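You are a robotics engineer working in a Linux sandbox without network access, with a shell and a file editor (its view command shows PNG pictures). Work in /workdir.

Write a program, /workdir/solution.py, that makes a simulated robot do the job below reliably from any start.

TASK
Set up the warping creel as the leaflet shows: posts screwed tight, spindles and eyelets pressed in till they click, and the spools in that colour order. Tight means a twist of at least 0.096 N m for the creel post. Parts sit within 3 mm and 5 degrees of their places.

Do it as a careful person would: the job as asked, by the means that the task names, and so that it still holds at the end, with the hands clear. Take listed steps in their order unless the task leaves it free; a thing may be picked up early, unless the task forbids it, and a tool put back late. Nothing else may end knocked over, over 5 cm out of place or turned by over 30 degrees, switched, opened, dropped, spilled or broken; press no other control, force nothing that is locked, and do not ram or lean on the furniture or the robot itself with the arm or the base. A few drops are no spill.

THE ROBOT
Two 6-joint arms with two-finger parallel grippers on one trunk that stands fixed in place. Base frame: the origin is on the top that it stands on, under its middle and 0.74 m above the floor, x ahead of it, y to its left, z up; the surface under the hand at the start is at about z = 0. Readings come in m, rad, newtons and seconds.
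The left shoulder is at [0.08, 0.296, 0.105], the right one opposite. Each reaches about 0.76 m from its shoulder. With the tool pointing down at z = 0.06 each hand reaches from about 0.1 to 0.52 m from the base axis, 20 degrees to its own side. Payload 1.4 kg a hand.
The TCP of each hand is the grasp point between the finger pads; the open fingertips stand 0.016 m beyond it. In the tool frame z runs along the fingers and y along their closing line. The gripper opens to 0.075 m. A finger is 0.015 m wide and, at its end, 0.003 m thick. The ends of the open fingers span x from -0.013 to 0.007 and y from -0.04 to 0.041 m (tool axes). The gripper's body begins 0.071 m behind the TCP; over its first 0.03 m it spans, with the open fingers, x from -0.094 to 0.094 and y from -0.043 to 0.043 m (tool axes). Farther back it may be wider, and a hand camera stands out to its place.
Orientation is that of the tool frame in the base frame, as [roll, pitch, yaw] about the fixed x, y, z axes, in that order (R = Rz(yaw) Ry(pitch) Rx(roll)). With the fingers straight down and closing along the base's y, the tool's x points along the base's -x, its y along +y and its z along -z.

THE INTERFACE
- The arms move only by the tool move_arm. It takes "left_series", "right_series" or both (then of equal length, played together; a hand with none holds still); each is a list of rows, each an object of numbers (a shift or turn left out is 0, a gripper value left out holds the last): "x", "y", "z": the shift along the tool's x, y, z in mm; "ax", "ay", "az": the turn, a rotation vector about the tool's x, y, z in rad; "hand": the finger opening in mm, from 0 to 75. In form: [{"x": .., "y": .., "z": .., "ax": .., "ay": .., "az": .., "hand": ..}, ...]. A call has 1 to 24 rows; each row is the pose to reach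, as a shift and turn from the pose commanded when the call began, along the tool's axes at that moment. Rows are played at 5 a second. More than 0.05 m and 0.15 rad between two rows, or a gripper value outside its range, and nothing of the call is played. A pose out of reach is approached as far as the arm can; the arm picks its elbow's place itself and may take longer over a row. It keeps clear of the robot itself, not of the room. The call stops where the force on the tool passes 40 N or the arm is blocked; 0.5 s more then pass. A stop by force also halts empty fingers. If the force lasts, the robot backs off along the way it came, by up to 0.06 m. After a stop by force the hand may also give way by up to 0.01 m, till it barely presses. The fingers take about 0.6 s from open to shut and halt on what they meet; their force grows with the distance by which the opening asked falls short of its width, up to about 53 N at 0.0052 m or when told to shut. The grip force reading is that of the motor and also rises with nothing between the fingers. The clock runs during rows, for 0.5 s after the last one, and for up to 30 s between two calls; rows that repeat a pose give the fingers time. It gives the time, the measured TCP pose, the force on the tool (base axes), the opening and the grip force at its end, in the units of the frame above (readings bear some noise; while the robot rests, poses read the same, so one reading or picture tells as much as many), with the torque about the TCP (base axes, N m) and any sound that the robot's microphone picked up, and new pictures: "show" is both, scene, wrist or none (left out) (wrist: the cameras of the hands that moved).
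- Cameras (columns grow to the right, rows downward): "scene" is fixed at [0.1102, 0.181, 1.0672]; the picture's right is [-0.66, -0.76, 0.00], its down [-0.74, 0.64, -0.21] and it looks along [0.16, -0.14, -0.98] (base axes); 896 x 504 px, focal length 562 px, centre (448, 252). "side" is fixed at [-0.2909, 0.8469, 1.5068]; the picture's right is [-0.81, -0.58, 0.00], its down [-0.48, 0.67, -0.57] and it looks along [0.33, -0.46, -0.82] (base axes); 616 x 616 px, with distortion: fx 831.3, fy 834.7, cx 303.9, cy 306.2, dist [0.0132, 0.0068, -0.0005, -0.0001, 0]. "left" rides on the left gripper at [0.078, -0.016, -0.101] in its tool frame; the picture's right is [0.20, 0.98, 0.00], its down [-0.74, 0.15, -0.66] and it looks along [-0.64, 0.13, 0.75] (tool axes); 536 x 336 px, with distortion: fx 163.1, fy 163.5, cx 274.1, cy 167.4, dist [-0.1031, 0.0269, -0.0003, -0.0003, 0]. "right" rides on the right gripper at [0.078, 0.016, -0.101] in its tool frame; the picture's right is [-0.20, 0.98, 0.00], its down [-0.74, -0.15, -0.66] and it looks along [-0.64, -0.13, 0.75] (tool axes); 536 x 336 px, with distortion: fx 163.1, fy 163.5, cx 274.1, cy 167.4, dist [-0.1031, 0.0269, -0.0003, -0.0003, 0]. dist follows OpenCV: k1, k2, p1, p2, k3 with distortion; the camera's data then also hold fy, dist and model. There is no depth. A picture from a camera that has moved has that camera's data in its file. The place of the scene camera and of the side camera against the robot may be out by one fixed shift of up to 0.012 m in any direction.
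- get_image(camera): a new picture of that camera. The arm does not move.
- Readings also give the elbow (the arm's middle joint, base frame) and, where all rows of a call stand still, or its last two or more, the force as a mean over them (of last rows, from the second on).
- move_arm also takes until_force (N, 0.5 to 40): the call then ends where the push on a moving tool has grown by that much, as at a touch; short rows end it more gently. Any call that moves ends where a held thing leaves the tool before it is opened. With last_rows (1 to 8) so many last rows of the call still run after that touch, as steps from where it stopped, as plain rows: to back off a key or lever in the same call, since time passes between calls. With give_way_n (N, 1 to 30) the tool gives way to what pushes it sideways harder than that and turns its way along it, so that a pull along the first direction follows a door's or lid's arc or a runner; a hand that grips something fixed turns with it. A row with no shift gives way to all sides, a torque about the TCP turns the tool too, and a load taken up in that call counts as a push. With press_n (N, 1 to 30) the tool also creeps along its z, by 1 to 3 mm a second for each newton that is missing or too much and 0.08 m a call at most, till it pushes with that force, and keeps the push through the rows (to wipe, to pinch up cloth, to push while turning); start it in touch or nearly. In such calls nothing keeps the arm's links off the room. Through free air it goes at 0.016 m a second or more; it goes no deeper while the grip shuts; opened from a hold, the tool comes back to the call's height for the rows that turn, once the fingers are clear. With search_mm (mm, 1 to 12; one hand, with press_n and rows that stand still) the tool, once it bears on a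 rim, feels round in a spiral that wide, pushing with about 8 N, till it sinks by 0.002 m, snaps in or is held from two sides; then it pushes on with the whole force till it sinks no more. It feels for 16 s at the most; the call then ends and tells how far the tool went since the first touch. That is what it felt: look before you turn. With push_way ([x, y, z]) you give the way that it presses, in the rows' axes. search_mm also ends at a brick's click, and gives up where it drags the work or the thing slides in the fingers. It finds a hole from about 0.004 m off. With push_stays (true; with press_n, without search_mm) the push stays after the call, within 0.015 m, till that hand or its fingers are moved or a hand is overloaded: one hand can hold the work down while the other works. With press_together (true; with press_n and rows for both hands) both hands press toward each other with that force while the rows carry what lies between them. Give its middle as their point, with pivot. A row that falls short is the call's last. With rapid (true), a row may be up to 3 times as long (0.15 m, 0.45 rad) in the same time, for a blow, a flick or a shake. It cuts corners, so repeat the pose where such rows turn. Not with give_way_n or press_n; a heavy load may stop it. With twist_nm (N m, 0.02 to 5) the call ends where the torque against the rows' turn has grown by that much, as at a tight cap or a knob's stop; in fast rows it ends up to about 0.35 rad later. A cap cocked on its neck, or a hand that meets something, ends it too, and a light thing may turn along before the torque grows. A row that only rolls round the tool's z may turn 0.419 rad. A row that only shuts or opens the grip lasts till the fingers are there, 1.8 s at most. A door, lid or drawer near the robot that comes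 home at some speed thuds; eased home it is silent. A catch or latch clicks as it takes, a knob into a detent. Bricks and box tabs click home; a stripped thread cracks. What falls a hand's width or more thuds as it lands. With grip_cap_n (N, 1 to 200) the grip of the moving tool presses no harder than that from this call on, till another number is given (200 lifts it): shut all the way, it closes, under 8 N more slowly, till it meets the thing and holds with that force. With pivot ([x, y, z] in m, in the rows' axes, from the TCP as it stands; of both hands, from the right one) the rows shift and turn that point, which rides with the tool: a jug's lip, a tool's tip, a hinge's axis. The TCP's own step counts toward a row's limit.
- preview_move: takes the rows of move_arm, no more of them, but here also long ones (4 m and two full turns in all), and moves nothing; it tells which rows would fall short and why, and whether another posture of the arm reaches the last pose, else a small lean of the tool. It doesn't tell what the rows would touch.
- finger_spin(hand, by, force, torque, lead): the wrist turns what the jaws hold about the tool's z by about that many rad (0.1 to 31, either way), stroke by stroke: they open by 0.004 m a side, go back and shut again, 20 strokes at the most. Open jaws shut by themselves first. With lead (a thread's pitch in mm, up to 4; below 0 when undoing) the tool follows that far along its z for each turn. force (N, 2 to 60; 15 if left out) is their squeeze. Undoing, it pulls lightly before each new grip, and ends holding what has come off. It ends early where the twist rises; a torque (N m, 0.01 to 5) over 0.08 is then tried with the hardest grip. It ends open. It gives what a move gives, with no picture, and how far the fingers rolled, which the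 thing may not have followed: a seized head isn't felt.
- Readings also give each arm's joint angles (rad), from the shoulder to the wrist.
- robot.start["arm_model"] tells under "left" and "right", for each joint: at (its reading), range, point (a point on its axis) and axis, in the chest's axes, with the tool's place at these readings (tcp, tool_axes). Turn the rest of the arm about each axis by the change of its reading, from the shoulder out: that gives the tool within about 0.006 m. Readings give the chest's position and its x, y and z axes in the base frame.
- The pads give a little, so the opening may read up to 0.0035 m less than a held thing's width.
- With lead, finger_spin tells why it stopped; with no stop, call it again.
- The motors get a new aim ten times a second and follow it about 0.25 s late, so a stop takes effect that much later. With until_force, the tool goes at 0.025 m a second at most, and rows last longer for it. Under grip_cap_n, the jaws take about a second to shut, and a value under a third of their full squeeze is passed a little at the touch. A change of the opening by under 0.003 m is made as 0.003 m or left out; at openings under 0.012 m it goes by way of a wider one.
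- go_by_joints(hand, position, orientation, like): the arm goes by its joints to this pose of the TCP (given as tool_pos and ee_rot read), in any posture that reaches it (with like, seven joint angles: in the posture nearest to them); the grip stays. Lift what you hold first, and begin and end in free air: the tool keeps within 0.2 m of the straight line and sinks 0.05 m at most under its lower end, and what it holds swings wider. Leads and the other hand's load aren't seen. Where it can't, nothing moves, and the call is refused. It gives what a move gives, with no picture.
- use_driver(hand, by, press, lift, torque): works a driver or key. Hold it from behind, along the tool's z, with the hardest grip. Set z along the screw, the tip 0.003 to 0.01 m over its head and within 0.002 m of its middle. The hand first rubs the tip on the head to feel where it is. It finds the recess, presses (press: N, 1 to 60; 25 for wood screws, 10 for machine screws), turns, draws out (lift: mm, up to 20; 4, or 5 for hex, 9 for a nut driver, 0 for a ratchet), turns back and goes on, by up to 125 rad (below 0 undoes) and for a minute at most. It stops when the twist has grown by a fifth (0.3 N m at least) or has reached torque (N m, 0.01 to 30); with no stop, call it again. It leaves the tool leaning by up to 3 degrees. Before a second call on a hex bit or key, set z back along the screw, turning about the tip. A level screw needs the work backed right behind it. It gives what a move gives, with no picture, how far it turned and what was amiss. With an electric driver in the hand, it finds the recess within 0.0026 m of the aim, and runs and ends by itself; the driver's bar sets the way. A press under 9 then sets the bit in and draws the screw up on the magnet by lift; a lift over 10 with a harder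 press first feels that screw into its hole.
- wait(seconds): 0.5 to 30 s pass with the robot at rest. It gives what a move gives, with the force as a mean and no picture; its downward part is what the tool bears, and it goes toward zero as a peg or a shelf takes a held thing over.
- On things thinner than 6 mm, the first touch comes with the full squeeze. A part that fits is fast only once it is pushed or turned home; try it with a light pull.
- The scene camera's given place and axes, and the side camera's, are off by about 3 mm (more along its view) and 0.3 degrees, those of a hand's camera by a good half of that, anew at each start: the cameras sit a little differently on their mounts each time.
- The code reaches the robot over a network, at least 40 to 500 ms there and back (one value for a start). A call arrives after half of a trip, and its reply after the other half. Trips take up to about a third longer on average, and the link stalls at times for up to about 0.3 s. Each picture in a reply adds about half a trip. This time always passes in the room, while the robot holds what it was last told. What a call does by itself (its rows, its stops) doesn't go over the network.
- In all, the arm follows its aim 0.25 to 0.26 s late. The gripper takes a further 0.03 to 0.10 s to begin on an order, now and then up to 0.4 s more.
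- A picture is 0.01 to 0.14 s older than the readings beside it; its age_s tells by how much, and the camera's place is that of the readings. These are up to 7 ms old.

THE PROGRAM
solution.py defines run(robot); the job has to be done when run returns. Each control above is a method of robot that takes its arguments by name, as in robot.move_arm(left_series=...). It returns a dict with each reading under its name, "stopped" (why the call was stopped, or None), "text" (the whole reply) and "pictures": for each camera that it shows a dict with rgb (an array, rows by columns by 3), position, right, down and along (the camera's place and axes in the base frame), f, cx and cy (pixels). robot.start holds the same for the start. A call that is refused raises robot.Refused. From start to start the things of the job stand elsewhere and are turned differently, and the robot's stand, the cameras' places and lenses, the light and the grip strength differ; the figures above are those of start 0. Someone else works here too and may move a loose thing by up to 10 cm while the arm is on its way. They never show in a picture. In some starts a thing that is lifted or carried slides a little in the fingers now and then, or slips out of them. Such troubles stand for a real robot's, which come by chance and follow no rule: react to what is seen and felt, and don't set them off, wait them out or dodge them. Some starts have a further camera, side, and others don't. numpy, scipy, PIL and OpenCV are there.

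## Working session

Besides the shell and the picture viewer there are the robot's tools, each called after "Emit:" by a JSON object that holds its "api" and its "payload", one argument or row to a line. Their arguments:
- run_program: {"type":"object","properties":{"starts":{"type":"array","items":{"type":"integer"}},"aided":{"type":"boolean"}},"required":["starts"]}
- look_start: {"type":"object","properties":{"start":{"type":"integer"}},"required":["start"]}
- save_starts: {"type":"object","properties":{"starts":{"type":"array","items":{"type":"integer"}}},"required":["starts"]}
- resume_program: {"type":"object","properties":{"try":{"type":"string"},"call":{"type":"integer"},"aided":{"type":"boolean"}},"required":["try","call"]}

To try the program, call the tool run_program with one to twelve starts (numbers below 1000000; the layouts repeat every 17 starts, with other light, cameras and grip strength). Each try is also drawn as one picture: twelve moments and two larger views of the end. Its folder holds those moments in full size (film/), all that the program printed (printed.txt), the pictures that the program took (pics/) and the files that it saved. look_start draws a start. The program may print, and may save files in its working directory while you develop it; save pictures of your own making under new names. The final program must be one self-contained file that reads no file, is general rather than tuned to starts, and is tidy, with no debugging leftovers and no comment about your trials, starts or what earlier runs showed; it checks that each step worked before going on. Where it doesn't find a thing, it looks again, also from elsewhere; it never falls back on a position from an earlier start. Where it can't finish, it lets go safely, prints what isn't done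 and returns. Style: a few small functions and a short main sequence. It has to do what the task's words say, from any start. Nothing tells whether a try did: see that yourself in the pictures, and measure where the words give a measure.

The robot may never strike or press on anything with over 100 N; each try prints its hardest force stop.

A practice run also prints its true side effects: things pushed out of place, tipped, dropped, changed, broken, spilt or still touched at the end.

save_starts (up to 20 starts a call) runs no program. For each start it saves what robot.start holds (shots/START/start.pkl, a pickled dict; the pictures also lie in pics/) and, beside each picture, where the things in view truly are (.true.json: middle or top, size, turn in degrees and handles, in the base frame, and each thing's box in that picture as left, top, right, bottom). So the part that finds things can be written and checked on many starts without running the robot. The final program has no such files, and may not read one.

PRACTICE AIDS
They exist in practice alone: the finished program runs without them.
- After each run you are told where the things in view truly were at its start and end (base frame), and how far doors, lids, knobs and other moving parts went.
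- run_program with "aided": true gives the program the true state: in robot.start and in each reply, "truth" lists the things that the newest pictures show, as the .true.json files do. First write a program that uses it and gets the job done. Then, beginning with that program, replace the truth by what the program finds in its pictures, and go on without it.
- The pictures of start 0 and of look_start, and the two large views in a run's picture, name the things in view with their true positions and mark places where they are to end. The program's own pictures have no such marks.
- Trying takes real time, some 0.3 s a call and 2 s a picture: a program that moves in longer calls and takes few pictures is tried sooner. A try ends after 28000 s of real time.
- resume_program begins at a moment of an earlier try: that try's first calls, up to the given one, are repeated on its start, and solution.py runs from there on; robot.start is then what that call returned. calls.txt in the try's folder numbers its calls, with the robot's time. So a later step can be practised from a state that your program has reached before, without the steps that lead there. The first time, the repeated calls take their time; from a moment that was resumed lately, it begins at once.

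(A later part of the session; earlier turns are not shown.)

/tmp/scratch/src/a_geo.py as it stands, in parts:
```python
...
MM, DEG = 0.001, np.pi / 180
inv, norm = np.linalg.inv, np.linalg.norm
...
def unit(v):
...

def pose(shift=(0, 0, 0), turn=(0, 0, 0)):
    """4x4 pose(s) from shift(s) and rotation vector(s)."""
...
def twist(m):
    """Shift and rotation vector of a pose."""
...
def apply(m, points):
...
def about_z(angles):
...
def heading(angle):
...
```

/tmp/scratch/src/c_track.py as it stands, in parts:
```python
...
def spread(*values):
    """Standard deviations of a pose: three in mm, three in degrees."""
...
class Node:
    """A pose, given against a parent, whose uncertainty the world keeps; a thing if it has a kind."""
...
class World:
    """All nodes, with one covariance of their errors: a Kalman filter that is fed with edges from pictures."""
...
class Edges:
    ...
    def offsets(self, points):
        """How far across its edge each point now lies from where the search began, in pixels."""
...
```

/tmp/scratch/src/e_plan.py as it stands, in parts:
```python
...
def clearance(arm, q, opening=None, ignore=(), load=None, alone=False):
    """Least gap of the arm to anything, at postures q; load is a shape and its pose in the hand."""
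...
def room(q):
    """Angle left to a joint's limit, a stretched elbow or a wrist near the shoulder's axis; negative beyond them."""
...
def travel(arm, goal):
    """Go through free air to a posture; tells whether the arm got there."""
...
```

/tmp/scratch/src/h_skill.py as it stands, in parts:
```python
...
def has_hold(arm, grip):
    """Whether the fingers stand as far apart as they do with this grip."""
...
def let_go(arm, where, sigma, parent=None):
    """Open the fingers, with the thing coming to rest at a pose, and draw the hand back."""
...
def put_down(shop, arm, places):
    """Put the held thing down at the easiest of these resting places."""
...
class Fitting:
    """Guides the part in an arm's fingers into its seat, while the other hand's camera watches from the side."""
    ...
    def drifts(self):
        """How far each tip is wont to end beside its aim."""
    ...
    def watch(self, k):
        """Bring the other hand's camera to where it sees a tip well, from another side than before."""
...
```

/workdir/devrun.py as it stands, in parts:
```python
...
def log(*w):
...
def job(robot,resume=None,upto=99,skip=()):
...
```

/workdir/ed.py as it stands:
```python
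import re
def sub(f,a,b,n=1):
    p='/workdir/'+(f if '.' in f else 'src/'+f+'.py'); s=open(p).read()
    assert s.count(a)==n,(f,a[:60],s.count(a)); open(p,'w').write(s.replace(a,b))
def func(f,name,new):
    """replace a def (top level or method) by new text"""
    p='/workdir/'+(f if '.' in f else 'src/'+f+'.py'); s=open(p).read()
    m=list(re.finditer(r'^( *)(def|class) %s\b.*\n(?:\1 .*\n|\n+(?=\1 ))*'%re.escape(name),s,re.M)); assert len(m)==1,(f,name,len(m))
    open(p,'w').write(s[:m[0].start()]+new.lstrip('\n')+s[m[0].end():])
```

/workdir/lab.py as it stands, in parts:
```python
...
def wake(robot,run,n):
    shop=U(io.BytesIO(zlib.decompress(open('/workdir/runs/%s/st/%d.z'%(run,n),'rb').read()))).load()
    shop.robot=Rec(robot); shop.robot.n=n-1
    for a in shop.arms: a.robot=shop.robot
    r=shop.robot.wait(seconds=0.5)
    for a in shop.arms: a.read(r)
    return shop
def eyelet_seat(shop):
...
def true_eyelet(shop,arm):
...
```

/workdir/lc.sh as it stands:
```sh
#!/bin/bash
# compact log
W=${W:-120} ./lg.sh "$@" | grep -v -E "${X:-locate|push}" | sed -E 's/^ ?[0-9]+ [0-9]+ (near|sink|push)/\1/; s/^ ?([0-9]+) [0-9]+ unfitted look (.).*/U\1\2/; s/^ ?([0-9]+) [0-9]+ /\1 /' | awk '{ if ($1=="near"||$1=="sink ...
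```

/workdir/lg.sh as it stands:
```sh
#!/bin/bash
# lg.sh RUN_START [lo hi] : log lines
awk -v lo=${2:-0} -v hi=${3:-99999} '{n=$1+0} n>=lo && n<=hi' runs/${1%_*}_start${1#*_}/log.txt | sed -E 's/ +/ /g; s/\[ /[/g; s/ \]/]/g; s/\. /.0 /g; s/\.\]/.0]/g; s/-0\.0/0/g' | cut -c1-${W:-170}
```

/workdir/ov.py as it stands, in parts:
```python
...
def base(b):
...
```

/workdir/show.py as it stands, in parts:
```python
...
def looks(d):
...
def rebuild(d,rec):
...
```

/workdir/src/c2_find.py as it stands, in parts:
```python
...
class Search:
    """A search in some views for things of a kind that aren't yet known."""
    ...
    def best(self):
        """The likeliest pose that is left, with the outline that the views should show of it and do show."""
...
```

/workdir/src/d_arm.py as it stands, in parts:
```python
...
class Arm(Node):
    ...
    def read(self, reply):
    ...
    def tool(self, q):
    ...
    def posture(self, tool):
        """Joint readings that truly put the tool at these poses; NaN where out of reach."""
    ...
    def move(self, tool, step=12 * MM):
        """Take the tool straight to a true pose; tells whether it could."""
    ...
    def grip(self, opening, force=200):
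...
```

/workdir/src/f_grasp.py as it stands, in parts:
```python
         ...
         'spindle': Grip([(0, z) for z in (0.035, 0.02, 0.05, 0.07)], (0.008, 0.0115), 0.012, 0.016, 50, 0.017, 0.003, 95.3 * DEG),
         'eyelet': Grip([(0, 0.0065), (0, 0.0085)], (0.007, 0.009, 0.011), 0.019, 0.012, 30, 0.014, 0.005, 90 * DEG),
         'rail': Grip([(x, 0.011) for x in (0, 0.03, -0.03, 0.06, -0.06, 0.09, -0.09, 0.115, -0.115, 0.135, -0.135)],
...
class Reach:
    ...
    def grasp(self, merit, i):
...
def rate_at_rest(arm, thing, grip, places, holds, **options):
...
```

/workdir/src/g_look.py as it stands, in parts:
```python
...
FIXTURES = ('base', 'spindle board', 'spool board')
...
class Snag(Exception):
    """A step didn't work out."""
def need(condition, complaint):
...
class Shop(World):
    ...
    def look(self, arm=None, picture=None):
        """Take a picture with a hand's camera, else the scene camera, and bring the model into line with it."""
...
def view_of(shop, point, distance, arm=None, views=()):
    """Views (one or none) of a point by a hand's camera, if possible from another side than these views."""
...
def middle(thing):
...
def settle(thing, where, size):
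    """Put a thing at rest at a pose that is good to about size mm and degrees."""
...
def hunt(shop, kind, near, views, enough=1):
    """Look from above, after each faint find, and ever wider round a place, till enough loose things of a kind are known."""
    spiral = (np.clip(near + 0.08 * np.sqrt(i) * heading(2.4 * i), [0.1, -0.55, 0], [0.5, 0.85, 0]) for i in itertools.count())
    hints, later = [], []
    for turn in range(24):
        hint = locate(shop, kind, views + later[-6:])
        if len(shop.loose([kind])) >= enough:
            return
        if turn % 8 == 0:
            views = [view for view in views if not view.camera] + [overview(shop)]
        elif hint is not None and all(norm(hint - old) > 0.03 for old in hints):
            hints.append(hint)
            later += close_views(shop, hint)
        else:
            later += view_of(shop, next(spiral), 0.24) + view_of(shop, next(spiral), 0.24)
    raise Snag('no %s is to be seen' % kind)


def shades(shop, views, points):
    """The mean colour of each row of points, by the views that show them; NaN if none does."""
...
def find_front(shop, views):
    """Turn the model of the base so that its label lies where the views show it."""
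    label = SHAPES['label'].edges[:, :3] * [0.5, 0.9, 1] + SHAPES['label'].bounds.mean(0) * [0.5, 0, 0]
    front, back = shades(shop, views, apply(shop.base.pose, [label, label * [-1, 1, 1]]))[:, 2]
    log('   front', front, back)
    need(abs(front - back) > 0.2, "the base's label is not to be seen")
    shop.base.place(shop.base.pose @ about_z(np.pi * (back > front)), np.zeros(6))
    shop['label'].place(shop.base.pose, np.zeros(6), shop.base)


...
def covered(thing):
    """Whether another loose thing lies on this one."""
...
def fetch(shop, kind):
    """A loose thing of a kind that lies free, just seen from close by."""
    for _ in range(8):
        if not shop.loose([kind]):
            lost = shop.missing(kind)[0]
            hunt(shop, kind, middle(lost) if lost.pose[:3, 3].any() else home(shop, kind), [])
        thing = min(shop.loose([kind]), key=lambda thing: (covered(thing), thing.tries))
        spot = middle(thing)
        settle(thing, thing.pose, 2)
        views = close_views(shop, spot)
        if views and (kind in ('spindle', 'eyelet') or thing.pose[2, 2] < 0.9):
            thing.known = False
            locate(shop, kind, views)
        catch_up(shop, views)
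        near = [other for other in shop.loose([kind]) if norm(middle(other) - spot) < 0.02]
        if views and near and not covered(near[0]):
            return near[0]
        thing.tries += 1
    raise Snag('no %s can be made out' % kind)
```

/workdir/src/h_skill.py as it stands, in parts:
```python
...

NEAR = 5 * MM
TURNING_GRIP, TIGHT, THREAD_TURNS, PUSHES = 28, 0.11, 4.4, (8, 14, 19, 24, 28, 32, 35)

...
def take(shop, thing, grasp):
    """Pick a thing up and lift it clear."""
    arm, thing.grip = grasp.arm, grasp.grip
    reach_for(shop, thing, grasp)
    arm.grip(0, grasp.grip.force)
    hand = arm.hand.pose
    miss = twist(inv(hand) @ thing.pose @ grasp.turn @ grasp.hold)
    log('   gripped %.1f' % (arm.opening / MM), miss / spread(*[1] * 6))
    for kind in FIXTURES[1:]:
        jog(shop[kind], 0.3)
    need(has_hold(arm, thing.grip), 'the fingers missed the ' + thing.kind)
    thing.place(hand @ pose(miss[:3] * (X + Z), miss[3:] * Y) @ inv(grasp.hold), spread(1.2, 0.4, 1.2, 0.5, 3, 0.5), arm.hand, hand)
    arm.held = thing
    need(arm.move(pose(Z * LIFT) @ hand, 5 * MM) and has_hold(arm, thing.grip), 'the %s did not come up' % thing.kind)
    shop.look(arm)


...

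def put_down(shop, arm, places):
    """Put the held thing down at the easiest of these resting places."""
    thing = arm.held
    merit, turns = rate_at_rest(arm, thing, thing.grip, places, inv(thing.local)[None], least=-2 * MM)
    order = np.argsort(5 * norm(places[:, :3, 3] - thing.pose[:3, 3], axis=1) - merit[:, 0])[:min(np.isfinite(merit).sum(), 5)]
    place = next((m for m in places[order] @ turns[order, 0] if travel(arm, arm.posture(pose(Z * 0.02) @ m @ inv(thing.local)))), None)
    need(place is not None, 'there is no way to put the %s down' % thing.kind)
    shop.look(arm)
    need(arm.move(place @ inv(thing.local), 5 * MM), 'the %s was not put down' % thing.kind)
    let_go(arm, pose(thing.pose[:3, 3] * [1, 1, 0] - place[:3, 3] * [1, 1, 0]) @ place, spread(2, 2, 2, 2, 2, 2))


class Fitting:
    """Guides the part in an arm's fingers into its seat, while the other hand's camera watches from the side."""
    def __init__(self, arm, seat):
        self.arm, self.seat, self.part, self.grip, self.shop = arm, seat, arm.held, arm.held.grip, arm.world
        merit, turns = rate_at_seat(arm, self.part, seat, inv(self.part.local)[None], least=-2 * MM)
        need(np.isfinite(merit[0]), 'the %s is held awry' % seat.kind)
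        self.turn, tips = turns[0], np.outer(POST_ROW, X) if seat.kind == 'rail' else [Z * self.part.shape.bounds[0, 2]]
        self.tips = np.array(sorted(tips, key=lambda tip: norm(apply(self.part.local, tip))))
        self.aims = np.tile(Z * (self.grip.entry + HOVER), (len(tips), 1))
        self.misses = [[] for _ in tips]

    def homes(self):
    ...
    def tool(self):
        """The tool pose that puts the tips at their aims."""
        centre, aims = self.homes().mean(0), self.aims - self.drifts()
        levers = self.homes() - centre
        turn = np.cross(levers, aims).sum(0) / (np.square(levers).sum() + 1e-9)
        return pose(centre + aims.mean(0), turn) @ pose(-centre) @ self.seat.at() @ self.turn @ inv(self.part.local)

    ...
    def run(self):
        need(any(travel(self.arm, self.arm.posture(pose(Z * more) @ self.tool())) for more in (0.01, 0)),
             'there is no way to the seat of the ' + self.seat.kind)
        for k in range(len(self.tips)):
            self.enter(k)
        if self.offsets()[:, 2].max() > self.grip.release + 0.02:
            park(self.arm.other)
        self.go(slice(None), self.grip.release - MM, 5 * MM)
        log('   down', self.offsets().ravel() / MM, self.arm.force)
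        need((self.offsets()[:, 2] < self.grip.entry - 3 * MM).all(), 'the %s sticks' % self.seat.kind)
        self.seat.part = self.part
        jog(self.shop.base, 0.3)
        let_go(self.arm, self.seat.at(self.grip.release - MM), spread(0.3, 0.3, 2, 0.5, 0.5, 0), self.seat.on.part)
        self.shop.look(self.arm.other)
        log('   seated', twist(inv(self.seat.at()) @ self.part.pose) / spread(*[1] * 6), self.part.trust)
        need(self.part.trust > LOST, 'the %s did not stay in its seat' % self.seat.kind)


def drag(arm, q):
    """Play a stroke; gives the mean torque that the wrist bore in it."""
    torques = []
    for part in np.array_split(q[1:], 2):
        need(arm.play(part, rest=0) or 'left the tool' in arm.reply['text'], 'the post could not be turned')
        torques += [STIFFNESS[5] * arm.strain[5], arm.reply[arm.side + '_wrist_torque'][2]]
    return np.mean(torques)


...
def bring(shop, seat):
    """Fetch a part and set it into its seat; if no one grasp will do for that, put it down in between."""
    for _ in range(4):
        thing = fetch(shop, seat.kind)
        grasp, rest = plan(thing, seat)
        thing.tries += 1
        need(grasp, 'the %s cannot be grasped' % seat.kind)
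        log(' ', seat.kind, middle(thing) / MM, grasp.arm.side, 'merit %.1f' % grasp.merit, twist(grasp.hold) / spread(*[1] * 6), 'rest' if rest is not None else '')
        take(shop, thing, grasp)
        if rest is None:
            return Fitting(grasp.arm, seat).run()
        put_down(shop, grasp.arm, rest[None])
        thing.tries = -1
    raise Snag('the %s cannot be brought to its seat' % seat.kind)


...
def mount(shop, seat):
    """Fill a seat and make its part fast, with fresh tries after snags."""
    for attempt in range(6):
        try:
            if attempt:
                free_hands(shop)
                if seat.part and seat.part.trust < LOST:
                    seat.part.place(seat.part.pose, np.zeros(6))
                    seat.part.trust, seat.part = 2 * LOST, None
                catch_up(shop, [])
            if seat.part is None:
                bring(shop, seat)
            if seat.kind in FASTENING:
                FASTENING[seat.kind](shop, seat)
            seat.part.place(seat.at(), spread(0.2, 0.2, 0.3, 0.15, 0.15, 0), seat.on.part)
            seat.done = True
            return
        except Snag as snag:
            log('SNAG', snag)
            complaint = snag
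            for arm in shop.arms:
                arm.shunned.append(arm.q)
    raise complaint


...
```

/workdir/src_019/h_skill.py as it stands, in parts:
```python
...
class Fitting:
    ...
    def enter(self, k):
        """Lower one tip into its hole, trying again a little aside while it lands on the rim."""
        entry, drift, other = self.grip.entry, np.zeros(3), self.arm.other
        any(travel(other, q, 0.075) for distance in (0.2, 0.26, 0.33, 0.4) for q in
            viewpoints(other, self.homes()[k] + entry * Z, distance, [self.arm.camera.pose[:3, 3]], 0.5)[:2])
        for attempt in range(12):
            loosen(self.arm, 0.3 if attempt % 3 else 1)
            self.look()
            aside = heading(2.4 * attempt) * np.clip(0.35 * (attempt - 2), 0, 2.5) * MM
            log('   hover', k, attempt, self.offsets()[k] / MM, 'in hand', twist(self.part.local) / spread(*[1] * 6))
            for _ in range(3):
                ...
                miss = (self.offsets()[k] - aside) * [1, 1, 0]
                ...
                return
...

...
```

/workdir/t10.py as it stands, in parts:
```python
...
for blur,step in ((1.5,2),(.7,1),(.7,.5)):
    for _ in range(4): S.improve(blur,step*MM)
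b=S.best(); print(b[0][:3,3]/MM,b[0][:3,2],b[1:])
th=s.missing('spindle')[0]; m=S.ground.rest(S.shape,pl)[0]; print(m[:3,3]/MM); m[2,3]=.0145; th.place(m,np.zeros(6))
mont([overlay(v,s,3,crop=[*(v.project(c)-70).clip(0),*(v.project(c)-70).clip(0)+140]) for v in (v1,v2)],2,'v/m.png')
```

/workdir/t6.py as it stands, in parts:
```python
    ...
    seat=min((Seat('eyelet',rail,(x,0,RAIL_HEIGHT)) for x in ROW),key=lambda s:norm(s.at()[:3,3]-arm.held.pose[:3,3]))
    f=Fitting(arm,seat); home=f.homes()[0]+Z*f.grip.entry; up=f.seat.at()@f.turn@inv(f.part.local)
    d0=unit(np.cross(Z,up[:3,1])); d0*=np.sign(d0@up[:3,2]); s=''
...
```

```bash
cd /workdir; export OMP_NUM_THREADS=1; PYTHONPATH=.:$PYTHONPATH python - <<'E'
from ed import *
sub('h_skill',"        self.misses = [[] for _ in tips]\n","        self.misses, self.lean = [[] for _ in tips], np.zeros(3)\n")
sub('h_skill',"turn = np.cross(levers, aims).sum(0) / (np.square(levers).sum() + 1e-9)","turn = self.lean + np.cross(levers, aims).sum(0) / (np.square(levers).sum() + 1e-9)")
sub('h_skill',"def drag(arm, q):",'''class Hooking(Fitting):
    """Fits a stubby peg whose place in the fingers is vague: it is drawn tilted over its hole till its low edge catches."""

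    def aim(self, way, along, aside, height):
        """Aim at the pose in which the peg leans toward a level way; the rest is in mm from the hole's mouth."""
        self.lean = HOOK_TILT * np.cross(Z, way)
        self.aims[0] = (along * way + aside * np.cross(Z, way) + height * Z) * MM + self.grip.entry * Z
        return self.tool()

    def ways(self):
        """Level ways toward which the arm has room to tilt the peg, the best first."""
        closing = self.arm.hand.pose[:3, 1]
        ways = apply(about_z(np.arange(8) * np.pi / 4), unit(closing * [1, 1, 0]))
        q = self.arm.posture(np.array([[self.aim(way, along, 0, height) for along, height in ((0, -6), (-4, 6), (5, 0))] for way in ways]))
        gaps = clearance(self.arm, np.nan_to_num(q[:, 0]), alone=True)
        merit = 20 * np.minimum(room(q).min(1), 0.12) + np.minimum(gaps / MM, 2) - np.abs(ways @ closing)
        return ways[np.argsort(-merit)[:np.sum((room(q).min(1) > 0.02) & (gaps > -2 * MM))]]

    def depth(self):
        return self.grip.entry - self.offsets()[0, 2]

    def catches(self, way, aside):
        """Draw the peg along a line over the hole; tells whether it dropped."""
        across, depths = np.cross(Z, way), []
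        for along, height in ((-4, 5), (-4, -8), (0, -8), (2.5, -8), (5, -8)):
            if not self.arm.move(self.aim(way, along, aside, height), 3 * MM):
                return False
            depths.append(self.depth())
            log('     hook', self.offsets()[0] @ np.c_[way, across] / MM, '%.1f' % (depths[-1] / MM))
            if height < 0 and depths[-1] > min(depths[1] + 2.5 * MM, 3 * MM):
                return True
            if along in (-4, 2.5):
                self.misses[0].append(across * np.clip((self.offsets() - self.aims + self.drifts())[0] @ across, -4 * MM, 4 * MM))
        return False

    def rights(self):
        """Set the caught peg upright where it is and lower it; tells whether it went deep."""
        self.lean, self.misses, self.aims = np.zeros(3), [[]], self.offsets()
        self.go(0, self.grip.release - 2 * MM, 2 * MM)
        log('     sink', self.offsets()[0] / MM, self.arm.force)
        felt = self.depth()
        self.look(0.3)
        log('     seen', self.offsets()[0] / MM)
        return min(felt, self.depth()) > 5 * MM and norm(self.offsets()[0, :2]) < 5 * MM

    def enter(self, k):
        for turn in range(2):
            self.watch(k)
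            self.look(1)
            log('   hover', k, turn, self.offsets()[k] / MM, 'in hand', twist(self.part.local) / spread(*[1] * 6))
            for way in self.ways()[:turn + 1][-1:]:
                for aside in (0, 2.3, -2.3, 4.5, -4.5):
                    if self.catches(way, aside) and self.rights():
                        return
                    self.aims = self.offsets()
                    self.go(k, self.grip.entry + 8 * MM, 5 * MM)
                    jog(self.shop.base, 0.2)
        raise Snag('the %s does not go in' % self.seat.kind)


def drag(arm, q):''')
sub('h_skill',"NEAR = 5 * MM\n","NEAR, HOOK_TILT = 5 * MM, 14 * DEG\n")
sub('h_skill',"            return Fitting(grasp.arm, seat).run()","            return (Hooking if seat.kind == 'eyelet' else Fitting)(grasp.arm, seat).run()")
sub('f_grasp',"0.019, 0.012, 30, 0.014","0.019, 0.012, 45, 0.014")
E
cat >> lab.py <<'E'
def grid2(robot,run,n,cases):
    shop=wake(robot,run,n); arm,seat=eyelet_seat(shop); arm.grip(0,45); f=Hooking(arm,seat)
    f.look(1); W=f.ways(); log('ways',W,arm.hand.pose[:3,2]); true0=f.part.local
    for k,a,e in cases:
        way=W[k]; f.misses=[[]]; f.part.local=inv(arm.hand.pose)@pose(-(a*way+e*np.cross(Z,way))*MM)@arm.hand.pose@true0
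        log('case',k,a,e); ok=f.catches(way,0)
        if ok:
            f.lean, f.misses, f.aims = np.zeros(3), [[]], f.offsets(); f.go(0, f.grip.release - 2 * MM, 2 * MM); log('sink %.1f'%(f.depth()/MM))
        log('TRUE',ok,*(true_eyelet(shop,arm) or ()) if ok else ())
        f.aims=f.offsets(); f.go(0,f.grip.entry+8*MM,5*MM)
E
cat > solution.py <<'E'
import sys; sys.path[:0]=['/workdir']
import lab
def run(robot):
    lab.grid2(robot,'022_start52',725,[(0,a,b) for a,b in ((0,0),(0,2),(0,-2),(3,0),(-3,0),(0,3.5),(0,-3.5),(2,2),(-2,-2),(2,-2),(-2,2),(0,1),(0,-1))]+[(1,0,0),(1,0,2),(1,0,-2)])
E
python - <<'E'
s=open('/workdir/lab.py').read()
s=s.replace("    for a in shop.arms: a.robot=shop.robot\n","    shop.__dict__.setdefault('phantoms',[])\n    for a in shop.arms:\n        a.robot=shop.robot\n        if not hasattr(a,'plinth'): a.plinth=[n for n in shop.nodes if n.kind=='foot'][a.side=='right']\n")
open('/workdir/lab.py','w').write(s)
E
```

```text
(no output)
```

Emit:
{"api": "resume_program", "payload": {
  "try": "022_start52",
  "call": 724,
  "aided": true
}}

```text
start 52: the program crashed; ended at 1603 s after 4 calls; force stops 0; side effects: cr eye is still touched; picture: runs/025_start52/film.png
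truly, at the start (base frame, m): warp spool middle [0.343, -0.179, 0.044], turned 102.0 degrees; warp spool middle [0.293, -0.036, 0.044], turned 129.0 degrees; warp spool middle [0.418, 0.044, 0.036], turned -88.0 degrees; warp spool middle [0.267, -0.155, 0.044], turned -90.0 degrees; guide rail middle [0.307, 0.576, 0.018], turned 0.0 degrees; creel spindle middle [0.401, 0.505, 0.019], turned -44.0 degrees; creel spindle middle [0.095, 0.441, 0.011], turned 98.0 degrees; creel spindle middle [0.308, 0.641, 0.016], turned 54.0 degrees; creel spindle middle [0.43, 0.35, 0.011], turned -58.0 degrees; creel post middle [0.352, 0.44, 0.104], turned -90.0 degrees; creel post middle [0.352, 0.51, 0.104], turned -90.0 degrees; guide eyelet middle [0.215, -0.042, 0.018], turned 70.0 degrees; guide eyelet middle [0.182, -0.087, 0.025], turned -90.0 degrees; guide eyelet middle [0.218, -0.082, 0.018], turned -156.0 degrees; guide eyelet middle [0.177, -0.011, 0.02], turned -34.0 degrees; towel middle [0.411, -0.362, 0.02], its own corners [[0.465, -0.448, 0.001], [0.46, -0.35, 0.001], [0.372, -0.295, 0.001], [0.344, -0.366, 0.001]], 17% lying open
truly, at the end (base frame, m): warp spool middle [0.292, 0.298, 0.075], turned -147.0 degrees; warp spool middle [0.29, 0.233, 0.075], turned 54.0 degrees; warp spool middle [0.291, 0.167, 0.075], turned -98.0 degrees; warp spool middle [0.29, 0.101, 0.075], turned -81.0 degrees; guide rail middle [0.292, 0.201, 0.193], turned -91.0 degrees; creel spindle middle [0.29, 0.101, 0.072], turned 179.0 degrees; creel spindle middle [0.291, 0.233, 0.072], turned -116.0 degrees; creel spindle middle [0.291, 0.167, 0.072], turned -173.0 degrees; creel spindle middle [0.292, 0.299, 0.072], turned 107.0 degrees; creel post middle [0.29,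 0.058, 0.109], turned -157.0 degrees; creel post middle [0.292, 0.342, 0.109], turned -95.0 degrees; guide eyelet middle [0.214, -0.042, 0.018], turned 153.0 degrees; guide eyelet middle [0.182, -0.087, 0.025], turned -90.0 degrees; guide eyelet middle [0.288, 0.299, 0.236], turned -133.0 degrees; guide eyelet middle [0.176, -0.011, 0.02], turned -35.0 degrees; creel base middle [0.291, 0.2, 0.017], turned -91.0 degrees
Traceback (most recent call last):
  File "solution.py", line 4, in run
    lab.grid2(robot,'022_start52',725,[(0,a,b) for a,b in ((0,0),(0,2),(0,-2),(3,0),(-3,0),(0,3.5),(0,-3.5),(2,2),(-2,-2),(2,-2),(-2,2),(0,1),(0,-1))]+[(1,0,0),(1,0,2),(1,0,-2)])
    ~~~~~~~~~^^^^^^^^^^^^^^^^^^^^^^^^^^^^^^^^^^^^^^^^^^^^^^^^^^^^^^^^^^^^^^^^^^^^^^^^^^^^^^^^^^^^^^^^^^^^^^^^^^^^^^^^^^^^^^^^^^^^^^^^^^^^^^^^^^^^^^^^^^^^^^^^^^^^^^^^^^^^^^^^^^^^^
  File "/workdir/lab.py", line 48, in grid2
    f.look(1); W=f.ways(); log('ways',W,arm.hand.pose[:3,2]); true0=f.part.local
                 ~~~~~~^^
  File "/workdir/runs/025_start52/src/h_skill.py", line 211, in ways
    q = self.arm.posture(np.array([[self.aim(way, along, 0, height) for along, height in ((0, -6), (-4, 6), (5, 0))] for way in ways]))
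                                    ~~~~~~~~^^^^^^^^^^^^^^^^^^^^^^^
  File "/workdir/runs/025_start52/src/h_skill.py", line 204, in aim
    self.aims[0] = (along * way + aside * np.cross(Z, way) + height * Z) * MM + self.grip.entry * Z
    ~~~~~~~~~^^^
ValueError: could not broadcast input array from shape (8,3) into shape (3,)
```

```bash
cd /workdir; tail -3 runs/025_start52/printed.txt; cat runs/025_start52/log.txt | sed -E 's/^ *[0-9]+ +[0-9]+ +//; s/hook//; s/  +/ /g; s/\[ /[/g' | tr '\n' ' ' | sed 's/case/\ncase/g' | cut -c1-250
```

```text
    self.aims[0] = (along * way + aside * np.cross(Z, way) + height * Z) * MM + self.grip.entry * Z
    ~~~~~~~~~^^^
ValueError: could not broadcast input array from shape (8,3) into shape (3,)cat: runs/025_start52/log.txt: No such file or directory
```

```bash
cd /workdir; export OMP_NUM_THREADS=1; PYTHONPATH=.:$PYTHONPATH python - <<'E'
from ed import *
sub('h_skill',"ways = apply(about_z(np.arange(8) * np.pi / 4), unit(closing * [1, 1, 0]))","ways = heading(np.arctan2(closing[1], closing[0]) + np.arange(8) * np.pi / 4)")
s=open('t6.py').read()
s=s[:s.index("    f=Fitting")]+"    f=Hooking(arm,seat); W=f.ways(); print(run,n,len(W),[(round(w@unit(arm.hand.pose[:3,2]*[1,1,0]),1)) for w in W[:3].tolist() for w in [np.array(w)]])\n"
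open('t6.py','w').write(s)
E
python t6.py | sed 's/np.float64//g' | head -30
```

```text
022_52 725 6 [(-1.0), (-0.7), (-0.7)]
022_52 854 5 [(0.7), (-0.7), (0.0)]
022_52 976 6 [(1.0), (-0.7), (0.7)]
022_52 1046 8 [(-1.0), (1.0), (-0.7)]
022_53 777 6 [(1.0), (0.7), (-0.7)]
022_53 889 4 [(-1.0), (-0.7), (-0.7)]
022_53 954 8 [(-1.0), (1.0), (-0.7)]
022_53 1051 6 [(-1.0), (-0.7), (-0.7)]
022_56 690 7 [(1.0), (0.7), (0.7)]
022_56 786 7 [(1.0), (0.7), (0.7)]
022_56 880 6 [(1.0), (0.7), (0.7)]
022_56 991 8 [(-1.0), (1.0), (-0.7)]
022_56 1073 8 [(1.0), (-1.0), (-0.7)]
022_56 1171 7 [(1.0), (0.7), (0.7)]
022_56 1216 8 [(-1.0), (1.0), (-0.7)]
022_56 1287 5 [(1.0), (0.7), (0.7)]
022_57 744 5 [(-1.0), (1.0), (0.0)]
022_57 835 8 [(1.0), (-0.7), (0.7)]
022_57 881 5 [(-1.0), (-0.7), (-0.7)]
022_57 949 7 [(1.0), (0.7), (0.7)]
022_59 681 5 [(-1.0), (-0.7), (-0.7)]
022_59 730 6 [(-0.7), (-1.0), (-0.7)]
022_59 800 7 [(1.0), (0.7), (0.7)]
022_59 840 5 [(-1.0), (0.7), (-0.7)]
```

Emit:
{"api": "resume_program", "payload": {
  "try": "022_start52",
  "call": 724,
  "aided": true
}}

```text
start 52: the program ran to its end; ended at 1704 s after 88 calls; force stops 0; side effects: cr eye is still touched; cr rail does not stay where it was left; picture: runs/026_start52/film.png
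truly, at the start (base frame, m): warp spool middle [0.343, -0.179, 0.044], turned 102.0 degrees; warp spool middle [0.293, -0.036, 0.044], turned 129.0 degrees; warp spool middle [0.418, 0.044, 0.036], turned -88.0 degrees; warp spool middle [0.267, -0.155, 0.044], turned -90.0 degrees; guide rail middle [0.307, 0.576, 0.018], turned 0.0 degrees; creel spindle middle [0.401, 0.505, 0.019], turned -44.0 degrees; creel spindle middle [0.095, 0.441, 0.011], turned 98.0 degrees; creel spindle middle [0.308, 0.641, 0.016], turned 54.0 degrees; creel spindle middle [0.43, 0.35, 0.011], turned -58.0 degrees; creel post middle [0.352, 0.44, 0.104], turned -90.0 degrees; creel post middle [0.352, 0.51, 0.104], turned -90.0 degrees; guide eyelet middle [0.215, -0.042, 0.018], turned 70.0 degrees; guide eyelet middle [0.182, -0.087, 0.025], turned -90.0 degrees; guide eyelet middle [0.218, -0.082, 0.018], turned -156.0 degrees; guide eyelet middle [0.177, -0.011, 0.02], turned -34.0 degrees; towel middle [0.411, -0.362, 0.02], its own corners [[0.465, -0.448, 0.001], [0.46, -0.35, 0.001], [0.372, -0.295, 0.001], [0.344, -0.366, 0.001]], 17% lying open
truly, at the end (base frame, m): warp spool middle [0.288, 0.298, 0.075], turned -146.0 degrees; warp spool middle [0.288, 0.233, 0.075], turned 55.0 degrees; warp spool middle [0.29, 0.167, 0.075], turned -97.0 degrees; warp spool middle [0.289, 0.1, 0.075], turned -81.0 degrees; guide rail middle [0.315, 0.203, 0.196], turned -79.0 degrees; creel spindle middle [0.29, 0.101, 0.072], turned 179.0 degrees; creel spindle middle [0.289, 0.233, 0.072], turned -115.0 degrees; creel spindle middle [0.289, 0.167, 0.072], turned -172.0 degrees; creel spindle middle [0.289, 0.299, 0.072], turned 108.0 degrees; creel post middle [0.29, 0.058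, 0.109], turned -157.0 degrees; creel post middle [0.288, 0.342, 0.109], turned -94.0 degrees; guide eyelet middle [0.214, -0.042, 0.018], turned 153.0 degrees; guide eyelet middle [0.182, -0.087, 0.025], turned -90.0 degrees; guide eyelet middle [0.298, 0.301, 0.212], turned -169.0 degrees; guide eyelet middle [0.176, -0.011, 0.02], turned -35.0 degrees; creel base middle [0.289, 0.2, 0.017], turned -90.0 degrees
```

```bash
cd /workdir; tail -3 runs/026_start52/printed.txt; cat runs/026_start52/log.txt | sed -E 's/^ *[0-9]+ +[0-9]+ +//; s/hook//; s/  +/ /g; s/\[ /[/g' | tr '\n' ' ' | sed 's/case/\ncase/g' | cut -c1-250
```

```text
ways [[-0.4 -0.9 0. ]  [-0.9 -0.4 0. ]  [0.4 -0.9 0. ]  [-0.9 0.4 0. ]  [0.9 -0.4 0. ]  [-0.4 0.9 0. ]] [0.3 0.9 -0.2] 
case 0 0 0  [-3.1 -1.5] -6.1  [-3.6 0.4] -0.2  [-3.2 0.1] -0.2  [-0.2 0.2] 3.1 sink 9.6 TRUE True [292. 299. 205.] 2 [291. 200. 193.] 
case 0 0 2  [-5.9 -0.7] -0.6  [-6.4 0.4] -0.4  [-4.3 -0.7] -0.2  [-1.3 -0.9] 3.9 sink 9.8 TRUE True [292. 300. 205.] 2 [291. 201. 193.] 
case 0 0 -2  [-2.3 3.2] 9.3  [-1. 2.4] 10.5 sink 9.4 TRUE True [293. 300. 205.] 7 [291. 201. 195.] 
case 0 3 0  [-4.7 1.3] 7.2  [-5.2 0.7] 7.3 sink 8.1 TRUE True [292. 300. 206.] 7 [290. 200. 193.] 
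case 0 -3 0  [-0.4 1.9] 10.1  [-0.3 1.7] 11.2 sink 9.2 TRUE True [294. 300. 206.] 8 [292. 201. 194.] 
case 0 0 3.5  [-1.7 0.7] 2.2  [-1.7 1.7] 4.1 sink 7.2 TRUE True [295. 300. 208.] 8 [298. 200. 199.] 
case 0 0 -3.5  [-0.7 3.1] 7.8  [-0.8 2.6] 8.0 sink 8.1 TRUE True [292. 299. 206.] 8 [294. 200. 199.] 
case 0 2 2  [-2.1 -1.1] 5.9  [-2.8 0.6] 7.4 sink 7.5 TRUE True [292. 301. 207.] 9 [294. 201. 199.] 
case 0 -2 -2  [-0.5 6.2] 14.3  [-0.6 6.3] 15.6 sink 8.3 TRUE True [296. 300. 206.] 8 [306. 202. 192.] 
case 0 2 -2  [-3.2 4.1] 14.5  [-3. 3.] 14.5 sink 9.2 TRUE True [294. 299. 205.] 8 [302. 201. 190.] 
case 0 -2 2  [-1.4 3.8] 14.4  [-1.4 3.7] 15.6 sink 8.9 TRUE True [297. 300. 206.] 7 [310. 202. 190.] 
case 0 0 1  [-2.8 4.7] 14.6  [-3.2 4.3] 15.3 sink 8.9 TRUE True [297. 300. 206.] 7 [312. 202. 189.] 
case 0 0 -1  [-3.6 6.9] 15.2  [-3.2 6.7] 15.5 sink 8.8 TRUE True [298. 300. 205.] 7 [315. 203. 188.] 
case 1 0 0  [-6. 1.3] 8.3  [-5.7 1.6] 10.3 sink 9.0 TRUE True [297. 300. 205.] 7 [313. 202. 187.] 
case 1 0 2  [-4.9 -0.4] 9.4  [-4.7 -0.8] 10.5 sink 9.0 TRUE True [297. 300. 205.] 7 [312. 202. 187.] 
case 1 0 -2  [-6.5 3.5] 9.3  [-5.9 3.3] 10.7 sink 9.1 TRUE True [298. 300. 205.] 7 [316. 203. 187.] 
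```

```bash
cd /workdir; export OMP_NUM_THREADS=1; X='push|near|sink|seen|slide|locate|hover' C=220 ./lc.sh 022_53 700 765 | head -24; X='push|near|sink|seen|slide|locate|hover' C=220 ./lc.sh 022_53 925 942; python show.py 022_53 713 716 719 -z 212,-30,11 -w 40 -k 5 -c 3
```

```text
700 seated [0.2 -0.2 1.1 0.3 0.0 0.0] 2
700 CHECKPOINT 10 cpu 177
713 eyelet [212.4 -29.5 10.7] right merit 8.0 [-3.0 -11.0 -1.0 0.0 127.3 127.3] rest
717 reached [-0.3 0.8 0.4] [0.4 0.5 4.1]
718 gripped 0.0 [0.4 0.3 -1.2 -0.1 -0.1 0.4]
718 SNAG the fingers missed the eyelet
724 eyelet [236.6 -178.4 25.0] left merit 13.5 [-7.4 0.0 17.2 0.0 155.0 0.0] 
730 SNAG things have moved
730 lost eyelet -8.07989284111719
736 eyelet [235.7 -178.5 39.0] left merit 0.7 [-4.8 0.0 -3.9 0.0 40.0 0.0] rest
742 reached [0.7 0.6 6.8] [-0.1 2.1 1.8]
745 reached [0.4 -1.4 1.7] [0.7 2.3 2.5]
746 gripped 17.7 [-1.8 0.9 0.7 -0.2 -0.5 0.1]
760 eyelet [331.8 -138.7 17.2] left merit 14.1 [5.7 0.0 16.4 0 -135.0 0] 


928 eyelet [290.9 -95.4 21.0] left merit 5.8 [-4.8 0.0 -21.4 0.0 40.0 0.0] rest
934 reached [-0.7 -0.5 1.6] [1.1 -1.1 1.9]
935 gripped 0.0 [-2.9 0.7 1.4 0.2 -1.4 0.3]
935 SNAG the fingers missed the eyelet
941 eyelet [207.8 243.6 10.0] left merit 13.6 [-11.4 0.0 6.4 0.0 105.0 0.0] 

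713 right True bas:21/52 spo:54/112 lab:7/8 rai:11/16 pos:29/54 red:12/30 yel:19/45 spi:0/3 spi:3/19 eye:9/18
716 right True bas:9/36 spo:64/93 pos:2/4 pos:30/48 yel:6/19 spi:3/11 eye:2/19
```

View /workdir/v/m.png

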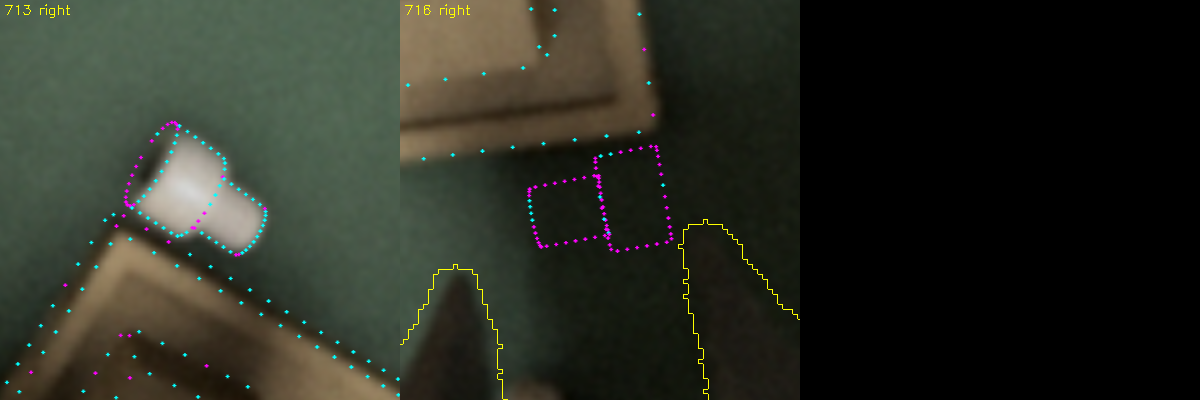

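```bash
cd /workdir; export OMP_NUM_THREADS=1; PYTHONPATH=.:$PYTHONPATH python - <<'E'
from ed import *
sub('h_skill',"""        felt = self.depth()
        self.look(0.3)
        log('     seen', self.offsets()[0] / MM)
        return min(felt, self.depth()) > 5 * MM and norm(self.offsets()[0, :2]) < 5 * MM
""","""        felt = self.depth()
        self.look(0.3)
        log('     seen', self.offsets()[0] / MM)
        return felt + self.depth() > 10 * MM and self.depth() > 3.5 * MM and norm(self.offsets()[0, :2]) < 7 * MM
""")
sub('h_skill',"""        need((self.offsets()[:, 2] < self.grip.entry - 3 * MM).all(), 'the %s sticks' % self.seat.kind)
""","""        need((self.offsets()[:, 2] < self.grip.entry - 2.5 * MM).all(), 'the %s sticks' % self.seat.kind)
""")
sub('h_skill',"""    need(has_hold(arm, thing.grip), 'the fingers missed the ' + thing.kind)
    thing.place""","""    if arm.opening < 7 * MM:
        shop.phantoms.append((thing.shape, middle(thing)))
    need(has_hold(arm, thing.grip), 'the fingers missed the ' + thing.kind)
    thing.place""")
func('h_skill','put_down','''def put_down(shop, arm, places):
    """Put the held thing down at the easiest of these resting places, from just above it if the fingers need the room."""
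    thing = arm.held
    for drop in (0, 5 * MM, 12 * MM):
        merit, turns = rate_at_rest(arm, thing, thing.grip, pose(drop * Z) @ places, inv(thing.local)[None], least=-2 * MM)
        order = np.argsort(5 * norm(places[:, :3, 3] - thing.pose[:3, 3], axis=1) - merit[:, 0])[:min(np.isfinite(merit).sum(), 5)]
        for place in places[order] @ turns[order, 0]:
            if travel(arm, arm.posture(pose(Z * (drop + 0.02)) @ place @ inv(thing.local))):
                shop.look(arm)
                need(arm.move(pose(drop * Z) @ place @ inv(thing.local), 5 * MM), 'the %s was not put down' % thing.kind)
                return let_go(arm, pose((thing.pose - place)[:3, 3] * [1, 1, 0]) @ place, spread(2, 2, 2, 2, 2, 2))
    raise Snag('there is no way to put the %s down' % thing.kind)
''')
sub('h_skill',"    for attempt in range(6):\n        try:","    for attempt in range(12):\n        try:")
sub('g_look',"""        if turn % 8 == 0:
""","""        if turn == 16:
            shop.phantoms.clear()
        if turn % 8 == 0:
""")
sub('g_look',"""        spot = middle(thing)
        settle(thing, thing.pose, 2)
""","""        spot, tries, thing.tries = middle(thing), thing.tries, 0
        settle(thing, thing.pose, 2)
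""")
sub('g_look',"""        if views and near and not covered(near[0]):
            return near[0]
        thing.tries += 1
""","""        for thing in near[:1]:
            thing.tries = tries + 1
            if views and not covered(thing):
                return thing
""")
sub('h_skill',"        thing.tries += 1\n","")
sub('g_look',"""    front, back = shades(shop, views, apply(shop.base.pose, [label, label * [-1, 1, 1]]))[:, 2]
    log('   front', front, back)
    need(abs(front - back) > 0.2, "the base's label is not to be seen")
    shop.base.place(shop.base.pose @ about_z(np.pi * (back > front)), np.zeros(6))
    shop['label'].place(shop.base.pose, np.zeros(6), shop.base)
""","""    for _ in range(4):
        front, back = shades(shop, views, apply(shop.base.pose, [label, label * [-1, 1, 1]]))[:, 2]
        log('   front', front, back)
        if abs(front - back) > 0.2:
            shop.base.place(shop.base.pose @ about_z(np.pi * (back > front)), np.zeros(6))
            return shop['label'].place(shop.base.pose, np.zeros(6), shop.base)
        views = view_of(shop, middle(shop.base), 0.34, views=views) or views
    raise Snag("the base's label is not to be seen")
""")
E
cat > solution.py <<'E'
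import sys; sys.path[:0]=['/workdir']
import devrun
def run(robot): devrun.job(robot)
E
cat > b3.py <<'E'
"""benchmark: fixtures from the first two scene pictures"""
from st import *
import a_geo,time
out=[]; a_geo.log.out=lambda *w: out.append(w)
for d in sys.argv[1:]:
    L=looks(d)
    if len(L)<2 or L[1]['name']!='scene': continue
    w=World(); w.rng=np.random.default_rng(0); w.bare=np.zeros(GRID.shape[:2],bool); w.phantoms=[]; views=[]
    for r in L[:2]: v=rebuild(d,dict(r,things=[]))[1]; v.camera=None; views.append(v)
    T={t[0]:t[1] for t in L[min(len(L)-1,6)]['things']}; s=''; t0=time.time()
    for k in FIXTURES[::-1]:
        m,e,sh=Search(w,views,k).best(); Node(w,m,kind=k); s+=' %s %.2f err %3.0f'%(k[:4],sh/e,norm(m[:2,3]-T[k][:2,3])/MM if k in T else -1)
    print(d[-11:],s,'%.0fs'%(time.time()-t0),flush=True)
E
(python b3.py runs/022* runs/021* > /tmp/a.txt 2>&1 & python b3.py runs/019* runs/017* > /tmp/b.txt 2>&1; wait); cat /tmp/a.txt /tmp/b.txt
```

```text
022_start51  spoo 0.78 err   3 spin 0.78 err   1 base 0.80 err   1 2s
022_start52  spoo 0.71 err   2 spin 0.84 err   1 base 0.76 err   0 3s
022_start53  spoo 0.75 err   3 spin 0.78 err   2 base 0.78 err   1 2s
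022_start55  spoo 0.66 err   6 spin 0.82 err   7 base 0.65 err 465 3s
022_start56  spoo 0.77 err   1 spin 0.87 err   1 base 0.81 err   0 3s
022_start57  spoo 0.73 err   1 spin 0.80 err   2 base 0.79 err   0 2s
022_start58  spoo 0.85 err   2 spin 0.78 err   1 base 0.83 err   0 2s
022_start59  spoo 0.70 err   0 spin 0.73 err   1 base 0.66 err   1 3s
021_start34  spoo 0.83 err   1 spin 0.81 err   2 base 0.82 err   0 3s
021_start39  spoo 0.79 err   2 spin 0.79 err   1 base 0.77 err   1 3s
021_start44  spoo 0.79 err   1 spin 0.73 err   1 base 0.75 err   0 3s
021_start45  spoo 0.77 err   1 spin 0.74 err   3 base 0.80 err   1 3s
019_start34  spoo 0.83 err   2 spin 0.81 err   1 base 0.83 err   0 2s
019_start39  spoo 0.79 err   3 spin 0.78 err   1 base 0.77 err   0 3s
019_start40  spoo 0.79 err   3 spin 0.80 err   3 base 0.75 err   1 2s
019_start45  spoo 0.77 err   2 spin 0.74 err   3 base 0.81 err   0 3s
017_start34  spoo 0.83 err   1 spin 0.82 err   2 base 0.82 err   0 2s
017_start39  spoo 0.79 err   3 spin 0.79 err   1 base 0.77 err   1 2s
017_start40  spoo 0.79 err   3 spin 0.80 err   4 base 0.75 err   0 3s
017_start45  spoo 0.77 err   2 spin 0.74 err   4 base 0.81 err   1 3s
```

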